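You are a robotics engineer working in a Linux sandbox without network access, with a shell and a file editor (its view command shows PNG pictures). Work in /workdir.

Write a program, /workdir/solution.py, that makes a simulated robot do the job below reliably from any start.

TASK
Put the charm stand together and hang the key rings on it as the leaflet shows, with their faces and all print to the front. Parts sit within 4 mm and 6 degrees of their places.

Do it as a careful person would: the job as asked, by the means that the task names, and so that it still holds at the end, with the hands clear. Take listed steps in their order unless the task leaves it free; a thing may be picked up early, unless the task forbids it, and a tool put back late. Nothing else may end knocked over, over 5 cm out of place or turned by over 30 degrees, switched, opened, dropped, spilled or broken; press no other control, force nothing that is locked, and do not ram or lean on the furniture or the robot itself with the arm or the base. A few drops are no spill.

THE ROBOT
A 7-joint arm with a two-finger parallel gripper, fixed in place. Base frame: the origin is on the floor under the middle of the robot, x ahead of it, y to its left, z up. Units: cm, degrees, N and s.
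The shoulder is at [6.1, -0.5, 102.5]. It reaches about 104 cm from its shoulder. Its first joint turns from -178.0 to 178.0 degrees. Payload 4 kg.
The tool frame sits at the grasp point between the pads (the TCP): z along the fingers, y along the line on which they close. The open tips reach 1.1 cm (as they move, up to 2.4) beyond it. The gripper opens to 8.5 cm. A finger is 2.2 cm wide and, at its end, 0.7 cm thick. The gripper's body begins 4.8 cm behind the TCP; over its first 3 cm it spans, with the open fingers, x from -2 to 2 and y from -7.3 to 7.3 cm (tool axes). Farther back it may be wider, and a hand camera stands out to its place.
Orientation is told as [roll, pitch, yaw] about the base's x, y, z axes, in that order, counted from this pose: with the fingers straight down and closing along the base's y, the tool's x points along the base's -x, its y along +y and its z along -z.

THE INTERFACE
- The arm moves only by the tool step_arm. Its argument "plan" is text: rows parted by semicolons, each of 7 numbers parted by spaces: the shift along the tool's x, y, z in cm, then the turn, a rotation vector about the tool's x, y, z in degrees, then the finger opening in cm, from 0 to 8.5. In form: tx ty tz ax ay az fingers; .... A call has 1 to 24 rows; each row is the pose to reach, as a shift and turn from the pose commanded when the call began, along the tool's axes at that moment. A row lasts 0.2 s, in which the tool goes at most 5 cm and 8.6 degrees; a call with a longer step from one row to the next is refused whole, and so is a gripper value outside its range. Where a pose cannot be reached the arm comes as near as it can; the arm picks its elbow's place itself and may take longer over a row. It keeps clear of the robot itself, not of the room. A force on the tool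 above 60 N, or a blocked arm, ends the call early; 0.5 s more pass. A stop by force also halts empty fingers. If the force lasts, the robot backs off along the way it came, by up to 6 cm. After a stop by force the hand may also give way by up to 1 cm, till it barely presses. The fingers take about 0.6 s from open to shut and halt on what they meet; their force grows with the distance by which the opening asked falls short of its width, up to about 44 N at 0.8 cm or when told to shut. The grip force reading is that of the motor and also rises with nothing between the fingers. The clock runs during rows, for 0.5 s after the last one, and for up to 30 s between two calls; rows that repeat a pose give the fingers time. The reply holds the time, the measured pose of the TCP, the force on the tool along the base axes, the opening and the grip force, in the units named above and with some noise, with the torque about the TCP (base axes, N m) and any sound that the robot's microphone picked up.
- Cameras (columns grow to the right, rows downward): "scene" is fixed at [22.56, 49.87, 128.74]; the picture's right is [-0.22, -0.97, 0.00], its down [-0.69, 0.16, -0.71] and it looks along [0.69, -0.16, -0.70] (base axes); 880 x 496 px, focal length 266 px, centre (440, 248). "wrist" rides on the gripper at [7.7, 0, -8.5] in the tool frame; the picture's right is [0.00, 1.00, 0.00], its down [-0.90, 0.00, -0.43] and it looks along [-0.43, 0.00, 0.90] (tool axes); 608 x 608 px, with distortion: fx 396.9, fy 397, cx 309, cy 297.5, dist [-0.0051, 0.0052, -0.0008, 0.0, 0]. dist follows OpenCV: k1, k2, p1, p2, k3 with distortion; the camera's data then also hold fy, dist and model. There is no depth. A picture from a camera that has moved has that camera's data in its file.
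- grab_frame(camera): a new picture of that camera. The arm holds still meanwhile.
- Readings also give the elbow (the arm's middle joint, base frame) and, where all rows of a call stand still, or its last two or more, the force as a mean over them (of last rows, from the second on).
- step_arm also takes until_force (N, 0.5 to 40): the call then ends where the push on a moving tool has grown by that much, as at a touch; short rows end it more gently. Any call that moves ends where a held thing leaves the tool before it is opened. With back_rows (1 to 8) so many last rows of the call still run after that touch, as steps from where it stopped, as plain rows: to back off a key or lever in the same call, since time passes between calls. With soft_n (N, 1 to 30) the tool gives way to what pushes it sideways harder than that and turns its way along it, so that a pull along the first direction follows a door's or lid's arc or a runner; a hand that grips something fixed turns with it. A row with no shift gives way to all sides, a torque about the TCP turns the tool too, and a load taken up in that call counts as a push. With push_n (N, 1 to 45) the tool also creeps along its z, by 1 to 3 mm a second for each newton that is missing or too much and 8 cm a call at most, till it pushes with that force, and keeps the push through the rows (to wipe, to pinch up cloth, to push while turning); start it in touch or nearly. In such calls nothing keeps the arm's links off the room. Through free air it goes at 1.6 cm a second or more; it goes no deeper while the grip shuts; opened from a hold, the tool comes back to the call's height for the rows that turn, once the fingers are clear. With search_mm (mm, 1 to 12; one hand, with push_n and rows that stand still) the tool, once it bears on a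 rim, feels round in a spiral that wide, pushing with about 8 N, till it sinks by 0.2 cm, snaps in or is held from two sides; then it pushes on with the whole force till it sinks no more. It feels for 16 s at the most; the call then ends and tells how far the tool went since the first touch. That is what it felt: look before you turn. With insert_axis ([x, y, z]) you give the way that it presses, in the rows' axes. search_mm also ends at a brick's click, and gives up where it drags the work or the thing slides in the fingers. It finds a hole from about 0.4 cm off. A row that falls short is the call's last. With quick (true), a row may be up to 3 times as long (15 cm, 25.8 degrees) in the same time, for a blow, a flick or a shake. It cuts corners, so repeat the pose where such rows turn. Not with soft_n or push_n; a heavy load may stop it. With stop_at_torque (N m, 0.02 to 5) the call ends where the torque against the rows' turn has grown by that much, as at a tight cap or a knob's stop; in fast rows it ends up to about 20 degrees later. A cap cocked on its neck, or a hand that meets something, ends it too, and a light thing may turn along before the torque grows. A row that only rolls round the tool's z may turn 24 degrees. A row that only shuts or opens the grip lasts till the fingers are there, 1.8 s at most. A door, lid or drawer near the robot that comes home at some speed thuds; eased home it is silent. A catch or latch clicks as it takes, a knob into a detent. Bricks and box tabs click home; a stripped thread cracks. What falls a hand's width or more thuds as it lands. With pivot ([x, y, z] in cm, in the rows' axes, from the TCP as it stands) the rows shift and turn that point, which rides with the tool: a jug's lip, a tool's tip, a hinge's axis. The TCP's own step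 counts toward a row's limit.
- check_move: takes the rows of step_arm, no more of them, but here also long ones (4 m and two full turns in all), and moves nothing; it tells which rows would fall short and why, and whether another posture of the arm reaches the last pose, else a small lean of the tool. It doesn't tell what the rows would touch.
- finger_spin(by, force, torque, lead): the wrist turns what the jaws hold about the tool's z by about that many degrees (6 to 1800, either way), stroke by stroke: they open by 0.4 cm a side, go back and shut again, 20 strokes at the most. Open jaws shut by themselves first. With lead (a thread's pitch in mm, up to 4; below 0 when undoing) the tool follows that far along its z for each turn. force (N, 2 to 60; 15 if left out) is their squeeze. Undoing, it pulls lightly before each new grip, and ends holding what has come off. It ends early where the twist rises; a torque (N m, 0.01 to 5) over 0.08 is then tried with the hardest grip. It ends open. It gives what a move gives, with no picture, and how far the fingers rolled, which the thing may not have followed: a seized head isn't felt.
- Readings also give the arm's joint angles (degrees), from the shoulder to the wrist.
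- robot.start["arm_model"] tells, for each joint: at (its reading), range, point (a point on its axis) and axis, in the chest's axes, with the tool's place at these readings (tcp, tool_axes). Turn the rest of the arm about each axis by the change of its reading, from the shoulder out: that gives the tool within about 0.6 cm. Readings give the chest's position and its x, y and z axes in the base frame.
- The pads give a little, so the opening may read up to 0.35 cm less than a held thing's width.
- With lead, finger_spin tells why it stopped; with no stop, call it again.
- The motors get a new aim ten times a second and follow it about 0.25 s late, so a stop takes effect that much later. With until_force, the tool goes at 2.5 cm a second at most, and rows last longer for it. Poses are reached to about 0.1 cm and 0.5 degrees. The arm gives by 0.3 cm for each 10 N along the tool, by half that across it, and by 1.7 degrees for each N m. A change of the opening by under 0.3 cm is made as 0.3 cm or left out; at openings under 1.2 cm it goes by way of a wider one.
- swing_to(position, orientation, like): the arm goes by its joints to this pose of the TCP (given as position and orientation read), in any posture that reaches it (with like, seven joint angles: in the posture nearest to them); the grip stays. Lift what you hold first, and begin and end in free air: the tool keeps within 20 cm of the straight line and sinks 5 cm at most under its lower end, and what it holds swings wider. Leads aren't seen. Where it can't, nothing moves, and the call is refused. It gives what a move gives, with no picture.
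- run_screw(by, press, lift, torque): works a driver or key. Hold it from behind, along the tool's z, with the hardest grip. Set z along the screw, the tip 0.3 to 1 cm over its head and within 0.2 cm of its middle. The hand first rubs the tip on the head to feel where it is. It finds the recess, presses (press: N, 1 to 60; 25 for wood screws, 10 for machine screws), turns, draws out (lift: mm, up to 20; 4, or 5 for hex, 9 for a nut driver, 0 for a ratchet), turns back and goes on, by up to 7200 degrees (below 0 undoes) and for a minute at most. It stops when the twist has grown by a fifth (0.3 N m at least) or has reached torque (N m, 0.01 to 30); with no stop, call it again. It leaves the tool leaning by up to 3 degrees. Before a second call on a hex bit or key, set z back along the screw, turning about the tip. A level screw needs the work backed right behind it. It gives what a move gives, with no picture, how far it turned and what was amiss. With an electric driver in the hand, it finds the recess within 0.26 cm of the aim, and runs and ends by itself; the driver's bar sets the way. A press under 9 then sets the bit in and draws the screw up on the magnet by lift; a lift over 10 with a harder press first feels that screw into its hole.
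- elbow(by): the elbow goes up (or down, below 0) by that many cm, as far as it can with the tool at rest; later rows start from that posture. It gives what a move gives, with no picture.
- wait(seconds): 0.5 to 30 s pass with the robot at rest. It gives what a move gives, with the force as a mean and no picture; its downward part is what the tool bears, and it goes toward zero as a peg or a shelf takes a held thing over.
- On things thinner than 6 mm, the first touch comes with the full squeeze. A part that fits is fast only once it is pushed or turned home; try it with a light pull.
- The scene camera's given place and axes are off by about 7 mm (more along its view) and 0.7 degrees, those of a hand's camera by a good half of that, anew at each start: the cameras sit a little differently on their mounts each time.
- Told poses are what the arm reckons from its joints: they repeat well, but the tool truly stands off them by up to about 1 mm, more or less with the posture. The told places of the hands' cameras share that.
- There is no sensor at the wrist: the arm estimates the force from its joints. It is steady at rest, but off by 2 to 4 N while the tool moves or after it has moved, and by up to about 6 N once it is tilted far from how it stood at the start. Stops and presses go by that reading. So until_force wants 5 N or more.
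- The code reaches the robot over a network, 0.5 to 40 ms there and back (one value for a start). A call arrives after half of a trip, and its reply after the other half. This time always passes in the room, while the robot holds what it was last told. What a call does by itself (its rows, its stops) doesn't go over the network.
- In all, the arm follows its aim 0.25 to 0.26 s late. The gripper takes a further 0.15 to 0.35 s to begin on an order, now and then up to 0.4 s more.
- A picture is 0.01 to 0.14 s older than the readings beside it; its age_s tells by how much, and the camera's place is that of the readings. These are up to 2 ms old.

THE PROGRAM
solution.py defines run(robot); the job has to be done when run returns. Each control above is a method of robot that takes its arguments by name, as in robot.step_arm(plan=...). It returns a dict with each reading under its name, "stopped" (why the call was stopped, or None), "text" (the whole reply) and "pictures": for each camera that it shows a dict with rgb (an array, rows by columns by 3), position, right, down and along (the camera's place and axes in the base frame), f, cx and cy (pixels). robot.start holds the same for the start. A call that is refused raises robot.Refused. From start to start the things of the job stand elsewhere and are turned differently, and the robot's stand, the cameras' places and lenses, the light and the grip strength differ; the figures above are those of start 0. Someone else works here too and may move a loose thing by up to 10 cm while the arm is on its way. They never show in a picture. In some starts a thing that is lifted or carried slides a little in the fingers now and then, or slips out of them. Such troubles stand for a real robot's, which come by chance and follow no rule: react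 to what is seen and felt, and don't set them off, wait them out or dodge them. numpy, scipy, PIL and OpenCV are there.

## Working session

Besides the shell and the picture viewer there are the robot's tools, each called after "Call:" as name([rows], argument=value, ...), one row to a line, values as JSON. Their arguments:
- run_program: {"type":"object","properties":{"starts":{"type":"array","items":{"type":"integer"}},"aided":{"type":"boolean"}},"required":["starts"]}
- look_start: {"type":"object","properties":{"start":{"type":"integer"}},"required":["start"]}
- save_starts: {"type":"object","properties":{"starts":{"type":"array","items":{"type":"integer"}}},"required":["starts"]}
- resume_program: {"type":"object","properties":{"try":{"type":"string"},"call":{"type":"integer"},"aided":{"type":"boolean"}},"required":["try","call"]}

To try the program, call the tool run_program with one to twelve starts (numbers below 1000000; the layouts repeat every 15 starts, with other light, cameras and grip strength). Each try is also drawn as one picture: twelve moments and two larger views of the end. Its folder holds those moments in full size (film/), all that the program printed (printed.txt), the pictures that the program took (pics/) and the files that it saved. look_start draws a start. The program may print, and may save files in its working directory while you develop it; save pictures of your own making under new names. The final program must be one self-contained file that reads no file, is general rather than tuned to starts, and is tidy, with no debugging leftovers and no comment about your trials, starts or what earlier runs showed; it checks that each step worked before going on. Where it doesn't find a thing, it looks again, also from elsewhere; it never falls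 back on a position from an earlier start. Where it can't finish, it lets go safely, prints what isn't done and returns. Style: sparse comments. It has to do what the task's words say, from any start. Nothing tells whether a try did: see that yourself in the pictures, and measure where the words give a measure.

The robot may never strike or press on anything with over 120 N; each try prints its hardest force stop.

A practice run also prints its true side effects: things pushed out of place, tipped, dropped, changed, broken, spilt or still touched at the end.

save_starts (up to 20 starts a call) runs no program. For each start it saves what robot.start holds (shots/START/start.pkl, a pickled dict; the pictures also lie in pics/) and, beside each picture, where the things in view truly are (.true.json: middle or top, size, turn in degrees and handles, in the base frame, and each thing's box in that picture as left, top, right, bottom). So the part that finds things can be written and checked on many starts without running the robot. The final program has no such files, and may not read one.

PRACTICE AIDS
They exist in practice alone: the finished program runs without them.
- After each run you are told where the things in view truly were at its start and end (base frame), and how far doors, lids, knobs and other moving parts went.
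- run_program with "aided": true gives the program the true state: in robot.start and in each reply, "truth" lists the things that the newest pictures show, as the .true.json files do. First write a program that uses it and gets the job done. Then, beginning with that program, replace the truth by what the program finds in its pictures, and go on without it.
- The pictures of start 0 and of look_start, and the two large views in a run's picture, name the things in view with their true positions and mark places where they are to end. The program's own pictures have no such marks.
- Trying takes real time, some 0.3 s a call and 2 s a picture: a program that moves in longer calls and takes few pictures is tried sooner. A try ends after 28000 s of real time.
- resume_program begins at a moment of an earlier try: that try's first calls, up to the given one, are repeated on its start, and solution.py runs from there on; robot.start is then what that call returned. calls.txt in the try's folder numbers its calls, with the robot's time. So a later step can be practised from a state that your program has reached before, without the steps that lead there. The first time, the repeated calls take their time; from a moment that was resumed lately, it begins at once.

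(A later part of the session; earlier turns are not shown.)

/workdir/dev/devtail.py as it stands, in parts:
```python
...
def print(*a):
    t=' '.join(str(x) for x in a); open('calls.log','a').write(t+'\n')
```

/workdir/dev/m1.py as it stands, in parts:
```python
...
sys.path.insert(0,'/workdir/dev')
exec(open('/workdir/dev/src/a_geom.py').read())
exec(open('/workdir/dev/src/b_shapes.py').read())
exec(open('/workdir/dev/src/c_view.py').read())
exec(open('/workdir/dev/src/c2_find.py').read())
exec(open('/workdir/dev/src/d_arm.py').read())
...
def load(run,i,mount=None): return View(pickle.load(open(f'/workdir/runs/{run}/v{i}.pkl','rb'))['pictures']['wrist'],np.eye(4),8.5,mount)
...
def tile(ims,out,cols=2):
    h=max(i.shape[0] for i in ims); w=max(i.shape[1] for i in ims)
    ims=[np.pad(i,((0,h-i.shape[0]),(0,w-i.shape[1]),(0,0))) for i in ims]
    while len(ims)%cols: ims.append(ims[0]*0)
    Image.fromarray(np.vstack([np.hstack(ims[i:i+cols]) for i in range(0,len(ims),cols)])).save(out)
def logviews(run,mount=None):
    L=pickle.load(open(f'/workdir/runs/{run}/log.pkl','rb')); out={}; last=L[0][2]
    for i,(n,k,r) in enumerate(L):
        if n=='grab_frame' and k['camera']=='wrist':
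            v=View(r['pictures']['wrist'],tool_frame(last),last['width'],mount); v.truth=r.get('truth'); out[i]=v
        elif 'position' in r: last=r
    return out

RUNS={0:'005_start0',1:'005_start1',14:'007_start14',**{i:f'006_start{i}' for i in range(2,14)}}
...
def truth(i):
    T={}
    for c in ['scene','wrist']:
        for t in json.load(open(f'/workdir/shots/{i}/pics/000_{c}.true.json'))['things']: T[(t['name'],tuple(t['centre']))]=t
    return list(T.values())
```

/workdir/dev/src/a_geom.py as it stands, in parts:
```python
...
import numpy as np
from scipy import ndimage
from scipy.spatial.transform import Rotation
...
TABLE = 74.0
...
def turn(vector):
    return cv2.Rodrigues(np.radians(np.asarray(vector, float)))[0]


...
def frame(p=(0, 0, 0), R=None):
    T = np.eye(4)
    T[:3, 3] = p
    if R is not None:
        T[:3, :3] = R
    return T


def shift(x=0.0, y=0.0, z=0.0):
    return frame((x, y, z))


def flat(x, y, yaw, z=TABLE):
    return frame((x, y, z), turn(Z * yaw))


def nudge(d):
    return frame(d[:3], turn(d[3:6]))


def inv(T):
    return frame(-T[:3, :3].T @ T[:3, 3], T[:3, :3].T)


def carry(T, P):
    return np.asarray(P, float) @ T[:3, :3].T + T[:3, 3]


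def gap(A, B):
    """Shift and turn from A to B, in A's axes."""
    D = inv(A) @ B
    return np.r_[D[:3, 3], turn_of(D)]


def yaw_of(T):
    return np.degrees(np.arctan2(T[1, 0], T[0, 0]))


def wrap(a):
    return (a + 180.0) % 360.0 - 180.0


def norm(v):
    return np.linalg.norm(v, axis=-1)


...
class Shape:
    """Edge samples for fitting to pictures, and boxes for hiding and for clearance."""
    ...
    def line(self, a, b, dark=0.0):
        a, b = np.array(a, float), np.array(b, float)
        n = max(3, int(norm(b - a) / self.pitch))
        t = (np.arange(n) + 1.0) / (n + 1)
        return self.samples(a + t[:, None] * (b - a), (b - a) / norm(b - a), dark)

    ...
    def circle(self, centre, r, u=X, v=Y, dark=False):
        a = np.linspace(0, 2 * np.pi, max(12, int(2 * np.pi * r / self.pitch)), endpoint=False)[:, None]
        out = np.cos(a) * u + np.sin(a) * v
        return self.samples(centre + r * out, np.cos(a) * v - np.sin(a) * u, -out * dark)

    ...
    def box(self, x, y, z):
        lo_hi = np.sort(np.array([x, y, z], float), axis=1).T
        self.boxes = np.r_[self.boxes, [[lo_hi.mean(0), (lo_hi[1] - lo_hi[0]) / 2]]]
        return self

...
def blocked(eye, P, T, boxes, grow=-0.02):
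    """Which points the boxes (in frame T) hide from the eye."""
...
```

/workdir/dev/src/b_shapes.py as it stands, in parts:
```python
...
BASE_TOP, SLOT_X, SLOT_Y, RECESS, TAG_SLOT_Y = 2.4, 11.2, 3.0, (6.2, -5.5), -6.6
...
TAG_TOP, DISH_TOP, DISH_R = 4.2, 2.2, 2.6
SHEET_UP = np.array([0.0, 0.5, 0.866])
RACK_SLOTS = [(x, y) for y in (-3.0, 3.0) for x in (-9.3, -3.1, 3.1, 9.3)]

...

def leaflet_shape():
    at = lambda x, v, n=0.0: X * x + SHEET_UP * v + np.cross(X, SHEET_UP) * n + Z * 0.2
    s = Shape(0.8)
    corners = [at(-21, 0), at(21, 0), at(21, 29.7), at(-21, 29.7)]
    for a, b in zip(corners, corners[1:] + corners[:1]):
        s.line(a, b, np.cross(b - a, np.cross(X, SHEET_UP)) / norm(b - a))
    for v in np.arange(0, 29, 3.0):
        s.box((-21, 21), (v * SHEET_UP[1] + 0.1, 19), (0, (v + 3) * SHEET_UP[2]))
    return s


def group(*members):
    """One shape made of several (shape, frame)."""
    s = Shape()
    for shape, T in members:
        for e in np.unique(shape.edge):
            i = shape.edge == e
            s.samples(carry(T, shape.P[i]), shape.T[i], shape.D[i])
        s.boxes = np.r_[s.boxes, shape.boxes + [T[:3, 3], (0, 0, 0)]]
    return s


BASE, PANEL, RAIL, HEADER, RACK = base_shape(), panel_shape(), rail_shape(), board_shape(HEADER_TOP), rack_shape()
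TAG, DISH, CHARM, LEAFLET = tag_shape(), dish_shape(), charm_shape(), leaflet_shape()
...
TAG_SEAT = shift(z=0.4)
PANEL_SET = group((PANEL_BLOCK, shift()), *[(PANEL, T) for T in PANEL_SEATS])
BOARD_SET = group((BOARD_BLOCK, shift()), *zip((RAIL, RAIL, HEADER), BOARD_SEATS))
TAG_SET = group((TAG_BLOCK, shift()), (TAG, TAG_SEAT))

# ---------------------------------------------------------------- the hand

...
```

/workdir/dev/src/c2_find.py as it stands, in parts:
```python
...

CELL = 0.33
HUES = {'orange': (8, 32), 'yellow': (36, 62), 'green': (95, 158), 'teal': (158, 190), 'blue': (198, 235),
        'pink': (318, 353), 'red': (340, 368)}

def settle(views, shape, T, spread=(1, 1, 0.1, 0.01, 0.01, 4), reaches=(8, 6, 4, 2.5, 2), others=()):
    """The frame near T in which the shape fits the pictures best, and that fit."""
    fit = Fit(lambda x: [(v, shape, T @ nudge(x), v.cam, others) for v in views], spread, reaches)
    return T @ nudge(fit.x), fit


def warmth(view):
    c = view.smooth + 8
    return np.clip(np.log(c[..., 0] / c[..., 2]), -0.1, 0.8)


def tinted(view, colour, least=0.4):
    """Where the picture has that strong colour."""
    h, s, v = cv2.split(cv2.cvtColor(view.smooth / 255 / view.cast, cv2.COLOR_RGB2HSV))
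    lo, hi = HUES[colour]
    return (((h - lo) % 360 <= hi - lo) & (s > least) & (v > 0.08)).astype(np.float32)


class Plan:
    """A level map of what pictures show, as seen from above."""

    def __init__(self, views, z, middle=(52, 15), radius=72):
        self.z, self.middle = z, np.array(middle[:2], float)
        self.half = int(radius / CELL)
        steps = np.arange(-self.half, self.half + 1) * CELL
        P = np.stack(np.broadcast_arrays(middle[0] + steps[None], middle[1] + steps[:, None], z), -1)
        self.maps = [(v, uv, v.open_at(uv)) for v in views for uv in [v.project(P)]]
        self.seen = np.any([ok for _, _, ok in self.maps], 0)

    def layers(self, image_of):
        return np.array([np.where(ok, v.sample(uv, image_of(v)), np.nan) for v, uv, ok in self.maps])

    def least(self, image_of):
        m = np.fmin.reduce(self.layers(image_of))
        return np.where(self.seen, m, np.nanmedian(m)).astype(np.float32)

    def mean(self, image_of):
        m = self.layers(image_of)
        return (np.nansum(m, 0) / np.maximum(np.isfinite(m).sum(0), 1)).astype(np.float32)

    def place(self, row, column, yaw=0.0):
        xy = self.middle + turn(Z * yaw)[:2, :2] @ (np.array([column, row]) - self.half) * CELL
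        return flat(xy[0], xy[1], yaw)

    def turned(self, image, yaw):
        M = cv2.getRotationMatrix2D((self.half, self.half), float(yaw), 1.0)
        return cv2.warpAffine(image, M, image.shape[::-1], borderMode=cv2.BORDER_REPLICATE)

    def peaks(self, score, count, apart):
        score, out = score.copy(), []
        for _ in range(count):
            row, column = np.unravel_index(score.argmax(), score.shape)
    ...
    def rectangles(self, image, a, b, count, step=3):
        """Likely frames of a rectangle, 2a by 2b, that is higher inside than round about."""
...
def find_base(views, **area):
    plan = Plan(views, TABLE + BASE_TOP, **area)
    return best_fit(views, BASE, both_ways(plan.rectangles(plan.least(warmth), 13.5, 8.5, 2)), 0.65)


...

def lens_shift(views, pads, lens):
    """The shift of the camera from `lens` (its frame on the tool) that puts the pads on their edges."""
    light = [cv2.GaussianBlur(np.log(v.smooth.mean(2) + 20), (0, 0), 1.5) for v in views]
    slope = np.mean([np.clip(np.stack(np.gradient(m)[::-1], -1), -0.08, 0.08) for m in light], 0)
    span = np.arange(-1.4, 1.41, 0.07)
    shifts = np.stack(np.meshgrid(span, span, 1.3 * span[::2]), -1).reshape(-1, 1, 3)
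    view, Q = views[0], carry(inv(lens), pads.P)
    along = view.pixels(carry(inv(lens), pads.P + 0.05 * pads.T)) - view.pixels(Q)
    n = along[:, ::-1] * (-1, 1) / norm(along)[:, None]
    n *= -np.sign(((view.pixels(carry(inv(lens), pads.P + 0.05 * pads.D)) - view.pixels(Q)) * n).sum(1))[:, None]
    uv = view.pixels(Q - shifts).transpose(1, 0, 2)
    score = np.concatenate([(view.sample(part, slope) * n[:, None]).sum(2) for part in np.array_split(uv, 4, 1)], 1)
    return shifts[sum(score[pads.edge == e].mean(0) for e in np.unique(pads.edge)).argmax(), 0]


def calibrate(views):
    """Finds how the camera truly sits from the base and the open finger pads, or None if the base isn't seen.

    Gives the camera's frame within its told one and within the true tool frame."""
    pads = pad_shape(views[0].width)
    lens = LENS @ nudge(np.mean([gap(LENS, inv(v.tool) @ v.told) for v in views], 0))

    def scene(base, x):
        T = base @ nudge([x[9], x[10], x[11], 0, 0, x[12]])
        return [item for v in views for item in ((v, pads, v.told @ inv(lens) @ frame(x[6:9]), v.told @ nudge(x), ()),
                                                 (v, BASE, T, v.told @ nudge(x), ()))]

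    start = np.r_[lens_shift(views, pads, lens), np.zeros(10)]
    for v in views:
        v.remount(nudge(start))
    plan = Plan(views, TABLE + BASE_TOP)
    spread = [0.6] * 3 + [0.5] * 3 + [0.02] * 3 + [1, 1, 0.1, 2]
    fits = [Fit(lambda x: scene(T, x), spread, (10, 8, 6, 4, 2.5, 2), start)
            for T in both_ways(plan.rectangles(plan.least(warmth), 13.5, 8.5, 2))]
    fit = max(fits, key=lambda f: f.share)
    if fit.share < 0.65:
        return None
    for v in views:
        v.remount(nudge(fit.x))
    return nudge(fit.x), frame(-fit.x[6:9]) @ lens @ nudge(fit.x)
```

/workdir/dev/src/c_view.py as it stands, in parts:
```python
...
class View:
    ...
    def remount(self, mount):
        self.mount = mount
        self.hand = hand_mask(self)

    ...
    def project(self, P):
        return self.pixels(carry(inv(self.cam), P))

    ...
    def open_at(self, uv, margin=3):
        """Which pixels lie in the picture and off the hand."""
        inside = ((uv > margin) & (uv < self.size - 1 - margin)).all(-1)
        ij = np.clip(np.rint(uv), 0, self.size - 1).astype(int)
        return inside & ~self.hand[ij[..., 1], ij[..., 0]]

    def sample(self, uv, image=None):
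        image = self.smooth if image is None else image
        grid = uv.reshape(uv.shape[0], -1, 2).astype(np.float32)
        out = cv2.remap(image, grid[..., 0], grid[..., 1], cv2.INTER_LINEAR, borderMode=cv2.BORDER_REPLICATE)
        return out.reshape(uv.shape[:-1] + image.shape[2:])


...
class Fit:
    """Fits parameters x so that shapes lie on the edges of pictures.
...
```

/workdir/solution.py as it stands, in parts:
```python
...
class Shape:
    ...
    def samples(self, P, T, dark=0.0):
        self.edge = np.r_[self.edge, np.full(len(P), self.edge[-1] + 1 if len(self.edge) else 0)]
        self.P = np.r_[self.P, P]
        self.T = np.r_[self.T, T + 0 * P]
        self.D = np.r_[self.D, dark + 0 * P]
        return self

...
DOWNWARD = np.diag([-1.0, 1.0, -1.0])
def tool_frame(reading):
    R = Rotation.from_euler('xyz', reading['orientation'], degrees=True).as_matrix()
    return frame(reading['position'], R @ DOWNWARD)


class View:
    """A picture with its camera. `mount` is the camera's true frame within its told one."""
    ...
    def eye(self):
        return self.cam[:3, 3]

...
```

View /workdir/pics/a.png

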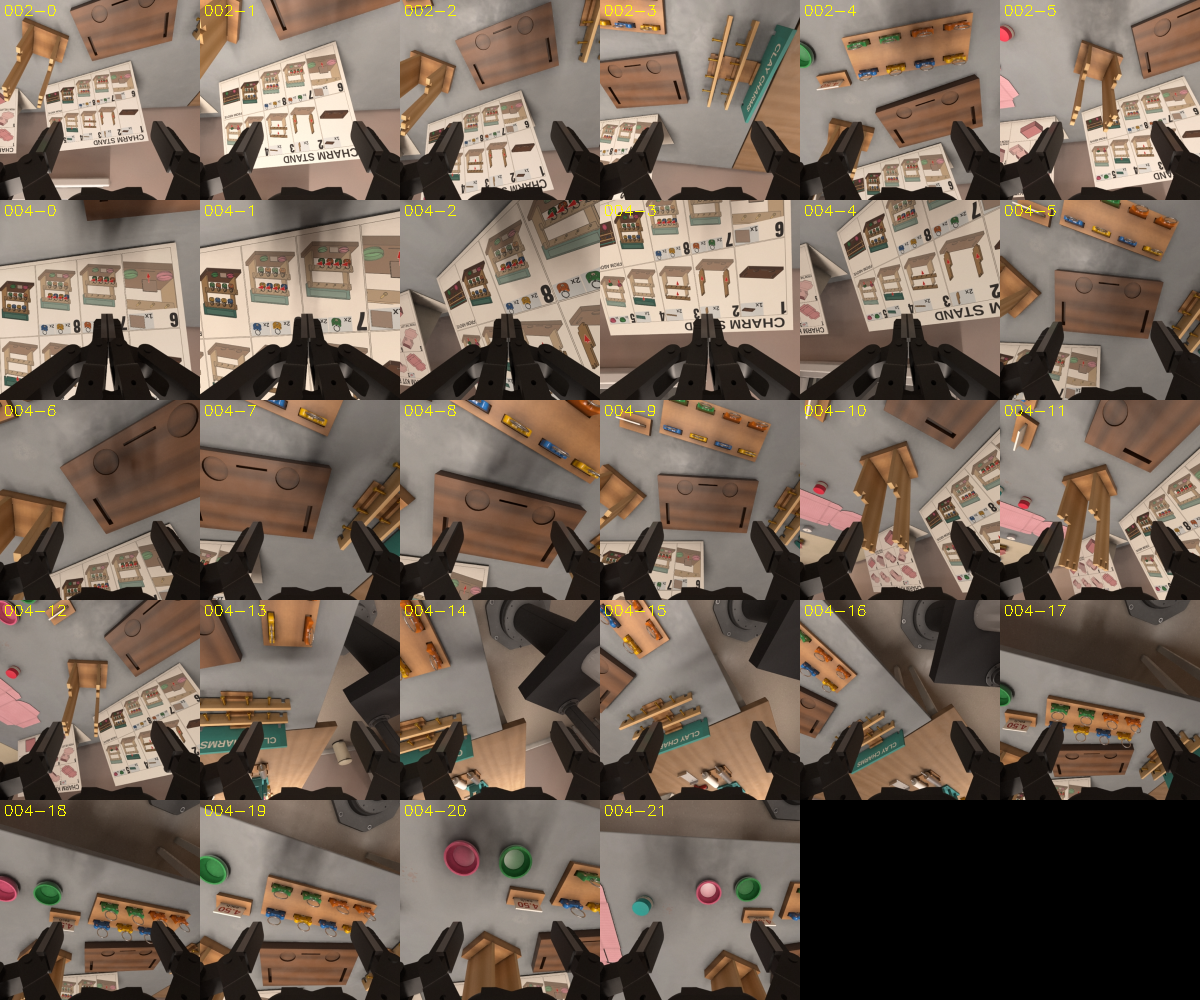

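```bash
cd /workdir; cp dev/src/c2_find.py dev/c2_old.py; python3 - <<'E'
s=open('dev/src/c2_find.py').read()
i=s.index('def warmth'); j=s.index('def lens_shift')
new='''def tinted(view, colour, least=0.4):
    """Where the picture has that strong colour."""
    h, s, v = cv2.split(cv2.cvtColor(view.smooth / 255 / view.cast, cv2.COLOR_RGB2HSV))
    lo, hi = HUES[colour]
    return (((h - lo) % 360 <= hi - lo) & (s > least) & (v > 0.08)).astype(np.float32)


class Plan:
    """Level maps of what pictures show, as seen from above."""

    def __init__(self, views, middle=(56, 18), radius=64, cell=0.3):
        self.views, self.cell = views, cell
        self.size = cv2.getOptimalDFTSize(int(2 * radius / cell))
        self.corner = np.array(middle[:2]) - cell * self.size / 2
        self.grid = self.corner + cell * np.moveaxis(np.mgrid[:self.size, :self.size], 0, -1)
        self.spectra = {}

    def mean(self, z, layer):
        """The mean over the pictures of `layer(view, pixels)` at that height."""
        total, count = 0, 0
        for v in self.views:
            uv = v.project(np.dstack([self.grid, np.full(self.grid.shape[:2], z)]))
            seen = cv2.erode(v.open_at(uv).astype(np.uint8), np.ones((3, 3)))
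            total, count = total + layer(v, uv) * seen, count + seen
        return total / np.maximum(count, 1)

    @staticmethod
    def grain(view, uv):
        """Edges as complex numbers: twice their normal's angle, with a length from 0 to 1."""
        c = np.log(view.sample(uv) + 12)
        c = 2.5 * c - 1.5 * c.mean(2, keepdims=True)
        g = (cv2.Scharr(c, -1, 0, 1) + 1j * cv2.Scharr(c, -1, 1, 0)) / 32
        return (g * g).mean(2) / ((np.abs(g) ** 2).mean(2) + 0.06 ** 2)

    def spectrum(self, z):
        if z not in self.spectra:
            self.spectra[z] = fft.fft2(self.mean(z, self.grain).astype(np.complex64))
        return self.spectra[z]

    def peaks(self, score, count, apart=2.0):
        score, out = score.copy(), []
        for _ in range(count):
            i = np.unravel_index(score.argmax(), score.shape)
            out.append((score[i], self.grid[i]))
            cv2.circle(score, (int(i[1]), int(i[0])), int(apart / self.cell), -9, -1)
        return out

    def guesses(self, shape, rest, yaws, count, where=1.0):
        """Likely frames of a shape that stands as in `rest`, but shifted and turned, by its upper edges."""
        P, T = carry(rest, shape.P), shape.T @ rest[:3, :3].T
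        top = (np.abs(T[:, 2]) < 0.1) & ~blocked(rest[:3, 3] + 1e4 * Z, P, rest, shape.boxes, 0.0 - 1e-3)
        top &= ~blocked(rest[:3, 3] + 1e4 * Z, P + 0.1 * Z, rest, shape.boxes, 0.02)
        P, T = P[top], T[top]
        spot = (P[:, 0] - rest[0, 3] + 1j * (P[:, 1] - rest[1, 3])) / self.cell
        sense = -(T[:, 0] + 1j * T[:, 1]) ** 2
        weight = 1 - 0.5 * (sense * sense.mean().conj()).real
        levels = np.round(P[:, 2] / 0.3) * 0.3
        found = []
        for yaw in yaws:
            spin, total = np.exp(1j * np.radians(yaw)), 0
            for z in np.unique(levels):
                at, kernel = spot[levels == z] * spin, np.zeros((self.size, self.size), np.complex64)
                np.add.at(kernel, (np.rint(at.real).astype(int), np.rint(at.imag).astype(int)),
                          (weight * sense)[levels == z] * spin ** 2)
                total = total + self.spectrum(z) * fft.fft2(kernel).conj()
            score = fft.ifft2(total).real / weight.sum() * where
            found += [(s, frame((*xy, rest[2, 3]), turn(Z * yaw) @ rest[:3, :3])) for s, xy in self.peaks(score, 3)]
        kept = []
        for s, T in sorted(found, key=lambda f: -f[0]):
            if len(kept) < count and all(norm(gap(T, U)[:3]) > 2 or norm(gap(T, U)[3:]) > 12 for U in kept):
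                kept.append(T)
                self.last = getattr(self, 'last', []) + [round(float(s), 2)]
        return kept


def best_fit(views, shape, guesses, least, others=()):
    """The frame that fits best among those near the guesses, or None."""
    fits = [settle(views, shape, T, reaches=(6, 4, 2.5), others=others) for T in guesses]
    fits = [(fit.share, T) for T, fit in fits if fit.seen > 0.2 * len(shape.P) and fit.share > least]
    return settle(views, shape, max(fits, key=lambda f: f[0])[1], others=others)[0] if fits else None


def both_ways(frames):
    return [T @ frame(R=turn(Z * a)) for T in frames for a in (0, 180)]


'''
s=s[:i]+new+s[j:]
s=s.replace("    plan = Plan(views, TABLE + BASE_TOP)\n","")
s=s.replace("both_ways(plan.rectangles(plan.least(warmth), 13.5, 8.5, 2))","both_ways(Plan(views).guesses(BASE, flat(0, 0, 0), range(0, 180, 2), 2))")
s=s.replace("CELL = 0.33\n","")
open('dev/src/c2_find.py','w').write(s)
s=open('dev/src/a_geom.py').read()
s=s.replace("from scipy import ndimage","from scipy import fft, ndimage")
open('dev/src/a_geom.py','w').write(s)
E
cat > dev/t1.py <<'E'
exec(open('/workdir/dev/m1.py').read())
import time
for i in map(int,sys.argv[1:]):
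    t0=time.time()
    V=list(logviews(RUNS[i],np.load(f'dev/mount{i}.npy')).values()); tr=truth(i)
    g=lambda n,k=0:[t for t in tr if n in t['name']][k]
    F=lambda t:flat(*t['centre'][:2],t['yaw'])
    ref=dict(base=F(g('base')),rack=F(g('orange'))@shift(9.3,3),panels=F(g('panel'))@shift(3.8),boards=F(g('header'))@shift(y=-6),tag=F(g('tag')),pink=F(g('pink')))
    plan=Plan(V); s=f'{i}'
    for k,sh,yaws in [('base',BASE,range(0,360,3)),('rack',RACK,range(0,180,3)),('panels',PANEL_SET,range(0,360,4)),('boards',BOARD_SET,range(0,360,3)),('tag',TAG_SET,range(0,180,6)),('pink',DISH,[0]),('leaf',LEAFLET,range(0,360,2))]:
        plan.last=[]; G=plan.guesses(sh,flat(0,0,0),yaws,5)
        if k in ref:
            ok=[n for n,T in enumerate(G) if norm(gap(ref[k],T)[:2])<1 and (k=='pink' or abs(wrap(gap(ref[k],T)[5]*(2 if k in('rack','tag') else 1)))<12)]
            s+=f' {k}:{ok[:1]}{plan.last[:3]}'
        else: s+=f' leaf {[(round(T[0,3]),round(T[1,3]),round(yaw_of(T))) for T in G[:3]]}{plan.last[:3]}'
    print(s,round(time.time()-t0),flush=True)
E
export OMP_NUM_THREADS=1 OPENBLAS_NUM_THREADS=1; python3 dev/t1.py 0 1 2 3 4 5 6 > /tmp/a.txt & python3 dev/t1.py 7 8 9 10 11 12 13 14 > /tmp/b.txt; wait; cat /tmp/a.txt /tmp/b.txt
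```

```text
0 base:[0][0.74, 0.46, 0.36] rack:[0][0.71, 0.43, 0.43] panels:[0][0.57, 0.38, 0.3] boards:[0][0.86, 0.72, 0.62] tag:[0][0.68, 0.56, 0.5] pink:[1][0.86, 0.84, 0.54] leaf [(40, 66, 44), (40, 66, -136), (39, 64, 44)][0.97, 0.97, 0.96] 3
1 base:[0][0.76, 0.45, 0.35] rack:[0][0.7, 0.42, 0.4] panels:[0][0.51, 0.34, 0.26] boards:[0][0.81, 0.63, 0.57] tag:[0][0.7, 0.67, 0.54] pink:[1][0.89, 0.85, 0.57] leaf [(30, 62, 44), (30, 62, -136), (34, 66, 44)][0.96, 0.96, 0.96] 3
2 base:[0][0.8, 0.49, 0.38] rack:[0][0.73, 0.44, 0.43] panels:[0][0.53, 0.34, 0.26] boards:[0][0.84, 0.7, 0.6] tag:[0][0.67, 0.57, 0.55] pink:[1][0.9, 0.62, 0.56] leaf [(24, 56, 46), (24, 56, -134), (26, 58, 46)][0.97, 0.97, 0.97] 3
3 base:[0][0.82, 0.48, 0.39] rack:[0][0.69, 0.44, 0.42] panels:[0][0.5, 0.35, 0.26] boards:[0][0.82, 0.71, 0.63] tag:[1][0.68, 0.67, 0.55] pink:[1][0.9, 0.84, 0.55] leaf [(35, 67, 44), (35, 67, -136), (33, 65, 44)][0.97, 0.97, 0.97] 3
4 base:[0][0.8, 0.47, 0.37] rack:[0][0.7, 0.42, 0.41] panels:[0][0.44, 0.28, 0.27] boards:[0][0.88, 0.73, 0.6] tag:[0][0.68, 0.51, 0.49] pink:[1][0.87, 0.87] leaf [(40, 58, 46), (40, 58, -134), (36, 55, 46)][0.96, 0.96, 0.96] 3
5 base:[0][0.79, 0.46, 0.36] rack:[0][0.66, 0.44, 0.41] panels:[0][0.48, 0.24, 0.23] boards:[0][0.83, 0.73, 0.63] tag:[0][0.7, 0.59, 0.56] pink:[0][0.9, 0.86, 0.58] leaf [(29, 61, 46), (29, 61, -134), (31, 63, 46)][0.95, 0.95, 0.95] 3
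6 base:[0][0.75, 0.45, 0.37] rack:[0][0.72, 0.47, 0.43] panels:[0][0.48, 0.31, 0.26] boards:[0][0.85, 0.71, 0.7] tag:[0][0.64, 0.62, 0.48] pink:[1][0.9, 0.84, 0.61] leaf [(39, 64, 44), (39, 64, -136), (41, 66, 44)][0.96, 0.96, 0.96] 3
7 base:[0][0.76, 0.46, 0.36] rack:[0][0.68, 0.42, 0.41] panels:[0][0.47, 0.27, 0.27] boards:[0][0.85, 0.73, 0.73] tag:[0][0.69, 0.58, 0.52] pink:[0][0.9, 0.89, 0.56] leaf [(80, -22, 134), (80, -22, -46), (82, -25, 134)][0.96, 0.96, 0.96] 3
8 base:[0][0.81, 0.48, 0.37] rack:[0][0.73, 0.43, 0.42] panels:[0][0.5, 0.33, 0.24] boards:[0][0.84, 0.73, 0.62] tag:[0][0.7, 0.51, 0.47] pink:[0][0.88, 0.88, 0.58] leaf [(31, 56, 44), (31, 56, -136), (34, 58, 44)][0.96, 0.96, 0.96] 3
9 base:[0][0.85, 0.49, 0.38] rack:[0][0.74, 0.44, 0.43] panels:[0][0.64, 0.41, 0.31] boards:[0][0.8, 0.7, 0.68] tag:[0][0.7, 0.63, 0.5] pink:[1][0.85, 0.83] leaf [(22, 62, 44), (22, 62, -136), (26, 65, 44)][0.98, 0.98, 0.98] 3
10 base:[0][0.78, 0.47, 0.41] rack:[0][0.68, 0.42, 0.4] panels:[0][0.45, 0.33, 0.29] boards:[0][0.8, 0.67, 0.61] tag:[0][0.65, 0.48, 0.45] pink:[1][0.9, 0.87] leaf [(36, 68, 44), (36, 68, -136), (28, 61, 46)][0.95, 0.95, 0.94] 3
11 base:[0][0.82, 0.47, 0.39] rack:[0][0.71, 0.42, 0.4] panels:[0][0.61, 0.37, 0.29] boards:[0][0.88, 0.73, 0.65] tag:[0][0.71, 0.6, 0.54] pink:[0][0.88, 0.88] leaf [(60, -2, 134), (60, -2, -46), (78, -20, 134)][0.96, 0.96, 0.96] 3
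12 base:[0][0.81, 0.47, 0.36] rack:[0][0.68, 0.44, 0.44] panels:[0][0.51, 0.28, 0.27] boards:[0][0.86, 0.75, 0.62] tag:[0][0.66, 0.58, 0.52] pink:[1][0.89, 0.87] leaf [(27, 58, 46), (27, 58, -134), (35, 67, 44)][0.98, 0.98, 0.98] 3
13 base:[0][0.78, 0.46, 0.37] rack:[0][0.68, 0.42, 0.41] panels:[0][0.45, 0.26, 0.23] boards:[0][0.88, 0.6, 0.59] tag:[0][0.66, 0.49, 0.49] pink:[0][0.84, 0.58, 0.57] leaf [(50, 68, 44), (50, 68, -136), (48, 66, 44)][0.96, 0.96, 0.96] 3
14 base:[0][0.8, 0.49, 0.37] rack:[0][0.77, 0.44, 0.42] panels:[0][0.54, 0.41, 0.27] boards:[0][0.77, 0.68, 0.67] tag:[0][0.71, 0.65, 0.53] pink:[0][0.88, 0.86, 0.55] leaf [(30, 62, 44), (30, 62, -136), (33, 65, 44)][0.98, 0.98, 0.98] 3
```

```bash
cd /workdir; python3 - <<'E'
s=open('dev/src/b_shapes.py').read()
i=s.index('def leaflet_shape'); j=s.index('def group')
s=s[:i]+'''def leaflet_shape():
    s = Shape(0.6).line((-21, 0, 0), (21, 0, 0))
    for x in (-21, 21):
        s.line((x, 0, 0), (x, 0, 20))
    for z in (0.9, 13.9):
        s.line((-20.1, 0, z), (20.1, 0, z))
    return s.box((-21, 21), (0.05, 12), (0, 29.7))


'''+s[j:]
s=s.replace("SHEET_UP = np.array([0.0, 0.5, 0.866])\n","LEAFLET_REST = frame(Z * (TABLE + 0.2), turn(X * -30))\n")
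open('dev/src/b_shapes.py','w').write(s)
s=open('dev/src/c2_find.py').read()
i=s.index('def settle'); j=s.index('def tinted')
s=s[:i]+'''def settle(views, shape, T, spread=(1, 1, 0.1, 0.01, 0.01, 4), reaches=(8, 6, 4, 2.5, 2), others=(), axes=None):
    """The frame near T in which the shape fits the pictures best, and that fit.

    `spread` counts along and about `axes`, by default the room's at T's origin."""
    axes = frame(T[:3, 3]) if axes is None else axes
    within = inv(axes) @ T
    fit = Fit(lambda x: [(v, shape, axes @ nudge(x) @ within, v.cam, others) for v in views], spread, reaches)
    return axes @ nudge(fit.x) @ within, fit


'''+s[j:]
s=s.replace("""        top = (np.abs(T[:, 2]) < 0.1) & ~blocked(rest[:3, 3] + 1e4 * Z, P, rest, shape.boxes, 0.0 - 1e-3)
        top &= ~blocked(rest[:3, 3] + 1e4 * Z, P + 0.1 * Z, rest, shape.boxes, 0.02)
""","""        top = (np.abs(T[:, 2]) < 0.1) & ~blocked(rest[:3, 3] + 1e4 * Z, P + 0.1 * Z, rest, shape.boxes, 0.02)
""")
open('dev/src/c2_find.py','w').write(s)
E
cat > dev/t4.py <<'E'
exec(open('/workdir/dev/m1.py').read())
ims=[]
for i in map(int,sys.argv[1:]):
    V=list(logviews(RUNS[i],np.load(f'dev/mount{i}.npy')).values())
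    plan=Plan(V); plan.last=[]; G=plan.guesses(LEAFLET,LEAFLET_REST,range(-90,30,2),6)
    fits=[settle(V,LEAFLET,T@shift(x),spread=(3,3,.1,.01,.01,3),reaches=(12,8,4,2.5)) for T in G[:2] for x in (-4,-2,0,2,4)]
    T,f=max(fits,key=lambda f:f[1].share)
    print(i,plan.last[:4],[(round(T[0,3]),round(T[1,3]),round(yaw_of(T))) for T in G[:4]],T[:3,3].round(1),round(yaw_of(T),1),round(f.share,2),f.seen)
    np.save(f'dev/leaflet{i}.npy',T)
    u,w=np.meshgrid(np.arange(-21,21,.1),np.arange(15,0,-.1)); P=carry(T,np.stack([u,0*u,w],-1))
    v=max(V,key=lambda v:v.open_at(v.project(P)).mean()); ims.append(v.sample(v.project(P),v.rgb))
tile(ims,'pics/a.png',3)
E
python3 dev/t4.py $(seq 0 14)
```

```text
0 [0.62, 0.61, 0.6, 0.59] [(50, 1, -44), (48, 3, -44), (51, 0, -44), (34, 16, -46)] [48.9  2.  74.1] -44.1 0.29 529
1 [0.54, 0.54, 0.54, 0.52] [(67, -23, -46), (65, -21, -46), (28, 16, -46), (30, 14, -44)] [ 67.6 -23.5  74.2] -45.0 0.32 300
2 [0.54, 0.54, 0.54, 0.54] [(33, 18, -46), (36, 15, -46), (51, 0, -44), (31, 20, -46)] [30.3 20.8 74.1] -45.1 0.32 544
3 [0.57, 0.56, 0.55, 0.53] [(28, 15, -46), (30, 14, -46), (32, 11, -46), (90, 29, -30)] [28.6 15.3 74.2] -45.2 0.31 534
4 [0.57, 0.57, 0.56, 0.54] [(67, -23, -46), (65, -21, -46), (62, -18, -46), (50, -6, -44)] [ 66.4 -22.5  74.2] -45.1 0.32 310
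5 [0.56, 0.56, 0.55, 0.5] [(16, 2, -90), (16, 4, -90), (16, 7, -90), (97, 41, -54)] [16.6  4.4 74.2] -89.7 0.22 330
6 [0.61, 0.61, 0.61, 0.58] [(42, 8, -46), (37, 14, -46), (32, 19, -46), (49, 2, -44)] [45.3  5.6 74.1] -45.1 0.34 575
7 [0.58, 0.58, 0.57, 0.55] [(82, -25, -46), (80, -22, -46), (78, -20, -46), (53, 5, -44)] [ 86.  -28.3  74.2] -45.1 0.31 281
8 [0.56, 0.56, 0.56, 0.53] [(53, 5, -44), (56, 2, -44), (54, 4, -44), (40, 18, -46)] [55.7  1.9 74.2] -45.0 0.37 598
9 [0.68, 0.68, 0.67, 0.61] [(25, 19, -46), (27, 17, -46), (29, 15, -46), (34, 9, -44)] [21.7 22.5 74.2] -45.3 0.36 486
10 [0.6, 0.6, 0.6, 0.58] [(59, -1, -46), (62, -4, -46), (60, -3, -46), (53, 5, -44)] [56.   2.  74.1] -45.0 0.33 712
11 [0.62, 0.61, 0.61, 0.57] [(59, -1, -46), (60, -3, -46), (58, 0, -46), (49, 9, -44)] [56.5  1.6 74.1] -45.1 0.32 756
12 [0.61, 0.6, 0.59, 0.58] [(32, 19, -46), (34, 17, -46), (30, 21, -46), (46, 5, -44)] [29.6 21.4 74.2] -45.1 0.32 550
13 [0.58, 0.58, 0.57, 0.56] [(33, 10, -46), (29, 15, -46), (31, 13, -46), (36, 8, -44)] [31.9 12.  74.2] -45.1 0.34 584
14 [0.58, 0.57, 0.56, 0.56] [(16, 2, -90), (16, 4, -90), (16, -1, -90), (48, 3, -44)] [16.5  4.8 74.2] -90.1 0.23 270
```

View /workdir/pics/a.png

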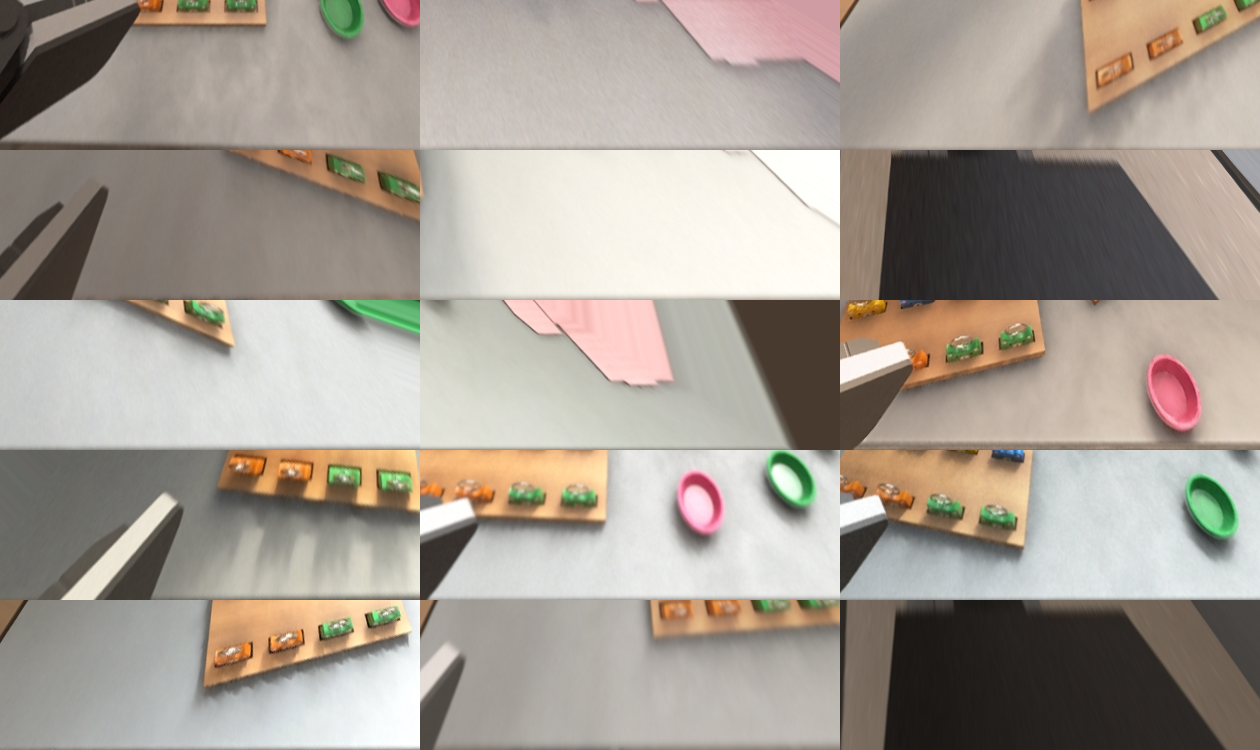

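```bash
cd /workdir; sed -i 's/range(-90,30,2),6)/range(-90,30,2),6,norm(plan.grid-SHOULDER[:2])>72)/; s/for T in G\[:2\]/for T in G[:5]/' dev/t4.py; python3 dev/t4.py $(seq 0 14)
```

```text
0 [0.49, 0.48, 0.47, 0.46] [(90, 34, -28), (75, -24, -44), (76, -25, -44), (89, 35, -28)] [90.1 34.3 74.5] -27.9 0.93 622
1 [0.46, 0.44, 0.44, 0.41] [(72, -28, -46), (74, -30, -46), (93, 36, -48), (76, -32, -44)] [93.  35.1 74.5] -46.9 0.85 564
2 [0.52, 0.5, 0.48, 0.36] [(74, -24, -46), (76, -25, -46), (78, -27, -46), (95, 40, -48)] [94.9 39.9 74.4] -46.4 0.85 518
3 [0.53, 0.49, 0.49, 0.4] [(90, 29, -30), (92, 28, -30), (88, 30, -30), (72, -28, -46)] [89.7 28.8 74.4] -29.7 0.91 662
4 [0.48, 0.44, 0.42, 0.41] [(72, -28, -46), (74, -30, -46), (96, 30, -52), (75, -32, -46)] [95.6 29.6 74.6] -52.5 0.91 548
5 [0.5, 0.49, 0.49, 0.48] [(97, 41, -54), (80, -22, -46), (78, -20, -46), (76, -18, -46)] [96.8 40.  74.6] -53.7 0.88 498
6 [0.54, 0.53, 0.52, 0.51] [(74, -24, -46), (76, -25, -46), (98, 35, -40), (78, -27, -46)] [97.5 34.8 74.6] -40.0 0.97 545
7 [0.58, 0.58, 0.57, 0.41] [(82, -25, -46), (80, -22, -46), (78, -20, -46), (90, 39, -48)] [90.6 38.7 74.5] -45.6 0.94 561
8 [0.51, 0.5, 0.49, 0.48] [(81, -23, -46), (79, -21, -46), (76, -18, -44), (97, 31, -52)] [96.3 31.5 74.6] -52.7 0.94 555
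9 [0.51, 0.47, 0.45, 0.43] [(90, 37, -40), (72, -28, -46), (89, 38, -40), (74, -30, -46)] [90.2 36.6 74.6] -39.9 0.94 565
10 [0.58, 0.57, 0.56, 0.51] [(80, -22, -46), (77, -20, -46), (76, -18, -46), (99, 41, -36)] [98.5 40.5 74.6] -36.1 0.96 483
11 [0.56, 0.55, 0.55, 0.42] [(80, -23, -46), (77, -20, -46), (79, -21, -46), (92, 37, -42)] [92.2 36.  74.6] -42.5 0.83 556
12 [0.57, 0.55, 0.52, 0.51] [(74, -24, -46), (76, -25, -46), (78, -27, -46), (93, 40, -54)] [92.7 39.8 74.5] -53.1 0.86 531
13 [0.44, 0.42, 0.41, 0.38] [(98, 29, -38), (95, 32, -38), (101, 27, -40), (72, -28, -46)] [97.6 29.2 74.5] -38.9 0.93 551
14 [0.47, 0.47, 0.44, 0.43] [(74, -23, -46), (93, 41, -46), (94, 39, -46), (76, -25, -44)] [92.  41.  74.7] -46.1 0.97 524
```

View /workdir/pics/a.png

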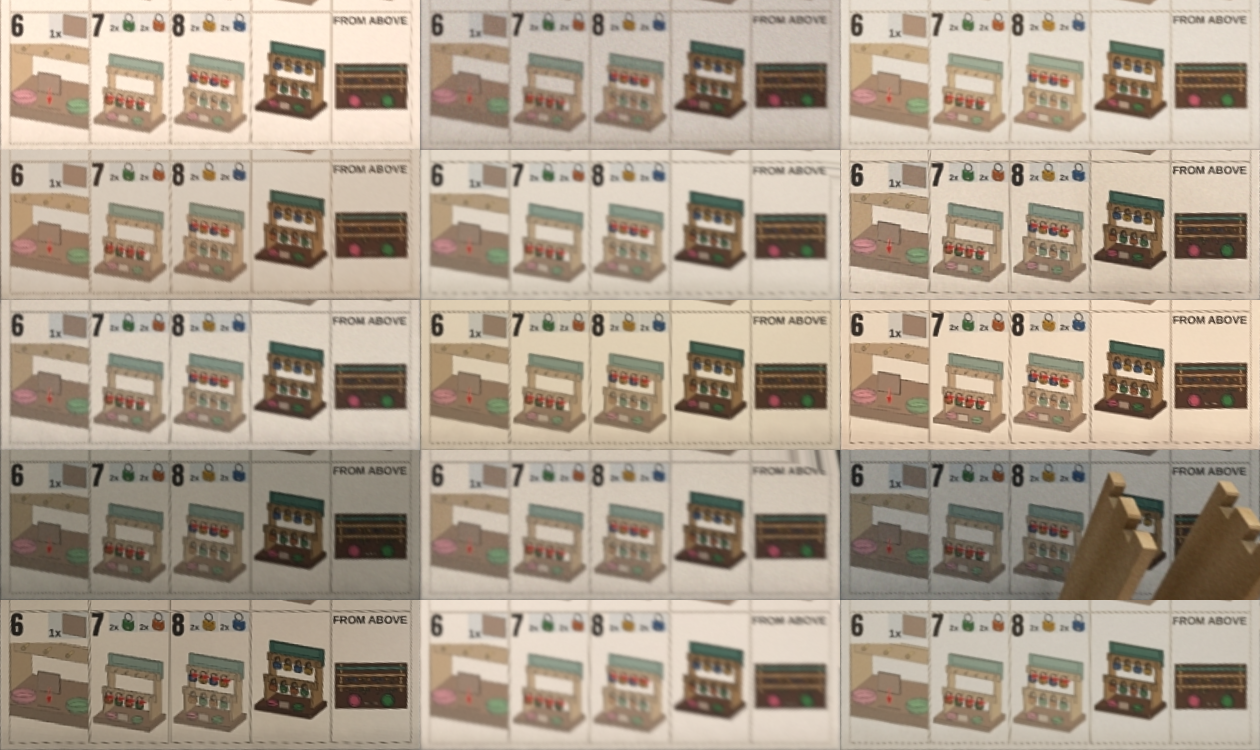

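```bash
cd /workdir
python3 - <<'E'
s=open('dev/src/b_shapes.py').read()
s=s.replace("frame(Z * (TABLE + 0.2), turn(X * -30))","frame(Z * (TABLE + 0.55), turn(X * -30))")
i=s.index('def group'); j=s.index('BASE, PANEL, RAIL')
s=s[:i]+'''def group(members):
    """One shape made of several (shape, frame), all squarely set to it."""
    s = Shape()
    for shape, T in members:
        for e in np.unique(shape.edge):
            i = shape.edge == e
            s.samples(carry(T, shape.P[i]), shape.T[i] @ T[:3, :3].T, shape.D[i] @ T[:3, :3].T)
        s.boxes = np.r_[s.boxes, np.stack([carry(T, shape.boxes[:, 0]), shape.boxes[:, 1] @ np.abs(T[:3, :3].T)], 1)]
    return s


'''+s[j:]
i=s.index('PANEL_SET = '); j=s.index('# ---------------------------------------------------------------- the hand')
s=s[:i]+'\n\n'+s[j:]
open('dev/src/b_shapes.py','w').write(s)
s=open('dev/src/c2_find.py').read()
s=s.replace("                self.last = getattr(self, 'last', []) + [round(float(s), 2)]\n","")
open('dev/src/c2_find.py','w').write(s)
E
cat > dev/src/d_arm.py <<'E'


# ---------------------------------------------------------------- the arm

SHOULDER = np.array([6.0, 0.0, 102.5])
WRIST_BACK, UPPER_ARM, FOREARM = 31.0, 42.08, 31.43
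REACH = (26.0, 72.0)
LENS = frame((7.7, 0, -8.45), np.array([[0, -0.9027, -0.4303], [1, 0, 0], [0, -0.4303, 0.9027]]))


def aim(p, azimuth, tilt):
    """Tool frame at p: fingers leaning by `tilt` from straight down towards `azimuth`, camera uppermost."""
    return frame(p, turn(Z * azimuth) @ turn(Y * (180 - tilt)) @ np.diag([-1.0, -1.0, 1.0]))


def aim_eye(eye, azimuth, tilt):
    T = aim((0, 0, 0), azimuth, tilt)
    return frame(eye - carry(T, LENS[:3, 3])) @ T


def bearing(p):
    return np.degrees(np.arctan2(p[1] - SHOULDER[1], p[0] - SHOULDER[0]))


def reach_margin(T):
    """By how much (cm) the arm, elbow up, can take that tool frame; below 0 if it can't."""
    wrist = T[:3, 3] - WRIST_BACK * T[:3, 2] - SHOULDER
    d = norm(wrist)
    way = wrist / d
    up = Z - way * way[2]
    a = np.arccos(np.clip((d * d + FOREARM ** 2 - UPPER_ARM ** 2) / (2 * d * FOREARM), -1, 1))
    bend = np.degrees(np.arccos((way * np.cos(a) - up / norm(up) * np.sin(a)) @ T[:3, 2]))
    return min(REACH[1] - d, d - REACH[0], (112 - bend) / 3)


def between(A, B, t):
    return A @ nudge(gap(A, B) * t)


class Arm:
    """Moves and pictures. `T` is where the tool truly is by the camera's reckoning."""

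    def __init__(self, robot):
        self.robot = robot
        self.mount, self.lens, self.bias, self.cast = np.eye(4), None, np.eye(4), np.ones(3, np.float32)
        self.note(robot.start)
        self.grip = min(self.width, 8.5)

    def note(self, reading):
        self.told = tool_frame(reading)
        self.width = reading['width']
        self.force = np.array(reading['ft_force'], float)
        self.text = reading['text']
        return reading

    @property
    def T(self):
        return self.told @ self.bias

    def rows(self, poses, **options):
        plan = '; '.join(' '.join('%.3f' % v for v in (*gap(self.T, T), self.grip)) for T in poses)
        return self.note(self.robot.step_arm(plan=plan, **options))

    def trace(self, waypoints, step, angle):
        """Rows along the waypoints, starting and ending gently."""
        points = [self.T, *waypoints]
        gaps = [gap(A, B) for A, B in zip(points, points[1:])]
        ends = np.r_[0, np.cumsum([max(norm(d[:3]) / step, norm(d[3:]) / angle, 1e-6) for d in gaps])]
        pace = np.ones(1)
        while pace.sum() < ends[-1]:
            i = np.arange(len(pace) + 1)
            pace = np.minimum(1.0, 0.4 * (1 + np.minimum(i, i[::-1])))
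        out = []
        for s in np.cumsum(pace) / pace.sum() * ends[-1]:
            k = min(np.searchsorted(ends, s, 'right'), len(gaps)) - 1
            out.append(points[k] @ nudge(gaps[k] * (s - ends[k]) / (ends[k + 1] - ends[k])))
        return out

    def move(self, *waypoints, step=4.0, angle=7.0, rest=2, **options):
        """True if the move ran to its end."""
        poses = self.trace(waypoints, step, angle)
        poses += poses[-1:] * rest
        while poses:
            count = len(poses) if len(poses) <= 22 else min(22, len(poses) - 4)
            part, poses = poses[:count], poses[count:]
            d = gap(self.T, part[0])
            if norm(d[:3]) > 4.9 or norm(d[3:]) > 8.5:
                part.insert(0, between(self.T, part[0], 0.5))
            if self.rows(part, **options)['stopped'] or norm(gap(self.T, part[-1])[:3]) > 2.5:
                return False
        return True

    def hone(self, T, within=0.02):
        """Takes out what a move has left."""
        for _ in range(4):
            d = gap(self.T, T)
            if norm(d[:3]) < within and norm(d[3:]) < 6 * within:
                return
            self.move(T, step=1.0)

    def fingers(self, opening):
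        self.grip = opening
        self.rows([self.T] * 3)

    def swing(self, T):
        orientation = Rotation.from_matrix(T[:3, :3] @ DOWNWARD).as_euler('xyz', degrees=True)
        posture = [-bearing(T[:3, 3]), 0, 0, 85, 0, 65, 0]
        self.note(self.robot.swing_to(position=T[:3, 3].tolist(), orientation=orientation.tolist(), like=posture))

    def picture(self):
        view = View(self.robot.grab_frame(camera='wrist')['pictures']['wrist'], self.told, self.width, self.mount)
        view.cast = self.cast
        if self.lens is not None:
            view.tool = view.cam @ inv(self.lens)
            view.remount(self.mount)
            self.bias = inv(self.told) @ view.tool
        return view
E
grep -n "swin" runs/006_start2/calls.log; head -12 runs/006_start2/calls.log; grep -n "" runs/005_start0/calls.log | head -8
```

```text
2:  #2 swing t=10 p=[41.34, 23.74, 116.89] w=8.53 F=[-0.5, -0.2, 0.9] q=[27, -5, -5, 96, 0, 59, 1] 
  #1 step_ t=2 p=[46.83, 27.48, 115.99] w=8.53 F=[-0.5, -0.1, -1.4] q=[25, 27, -17, 51, 8, 102, 140] 
  #2 swing t=10 p=[41.34, 23.74, 116.89] w=8.53 F=[-0.5, -0.2, 0.9] q=[27, -5, -5, 96, 0, 59, 1] 
  #3 step_ t=11 p=[29.22, 33.17, 112.6] w=8.53 F=[1.3, -0.3, 1.2] q=[40, -11, -10, 111, -5, 44, 6] 
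  #4 wait seconds=0.5 t=12 p=[29.24, 33.16, 112.61] w=8.53 F=[1.3, -0.2, 0.9] q=[40, -11, -10, 111, -5, 44, 6] mean force: [1.34, -0.19, 1.06]
  #6 step_ t=14 p=[34.19, 16.36, 111.04] w=8.53 F=[0.1, -0.6, 0.4] q=[28, -16, 0, 113, 0, 58, 0] 
  #7 wait seconds=0.5 t=15 p=[34.2, 16.39, 111.04] w=8.53 F=[0.0, -0.7, 0.2] q=[28, -16, 0, 113, 0, 58, 0] mean force: [0.07, -0.64, 0.32]
  #9 step_ t=18 p=[57.86, 30.03, 114.61] w=8.53 F=[1.2, -0.1, 1.2] q=[28, 11, -1, 89, 0, 37, 0] 
  #10 wait seconds=0.5 t=19 p=[57.83, 30.01, 114.63] w=8.53 F=[1.1, -0.1, 1.2] q=[28, 11, -1, 89, 0, 37, 0] mean force: [1.12, -0.09, 1.21]
  #12 step_ t=21 p=[67.38, 8.56, 114.41] w=8.53 F=[0.9, -1.3, 2.0] q=[14, 14, 9, 86, -5, 37, 4] 
  #13 wait seconds=0.5 t=22 p=[67.35, 8.58, 114.45] w=8.53 F=[1.0, -1.3, 2.0] q=[14, 14, 9, 86, -5, 37, 4] mean force: [1.12, -1.1, 2.03]
  #15 step_ t=24 p=[48.97, -0.01, 110.81] w=8.53 F=[0.1, -1.2, 1.5] q=[13, -6, 11, 109, 2, 44, -2] 
  #16 wait seconds=0.5 t=25 p=[49.0, 0.0, 110.78] w=8.53 F=[0.0, -1.3, 1.4] q=[13, -6, 11, 109, 2, 44, -2] mean force: [0.01, -1.34, 1.32]grep: runs/005_start0/calls.log: No such file or directory
```

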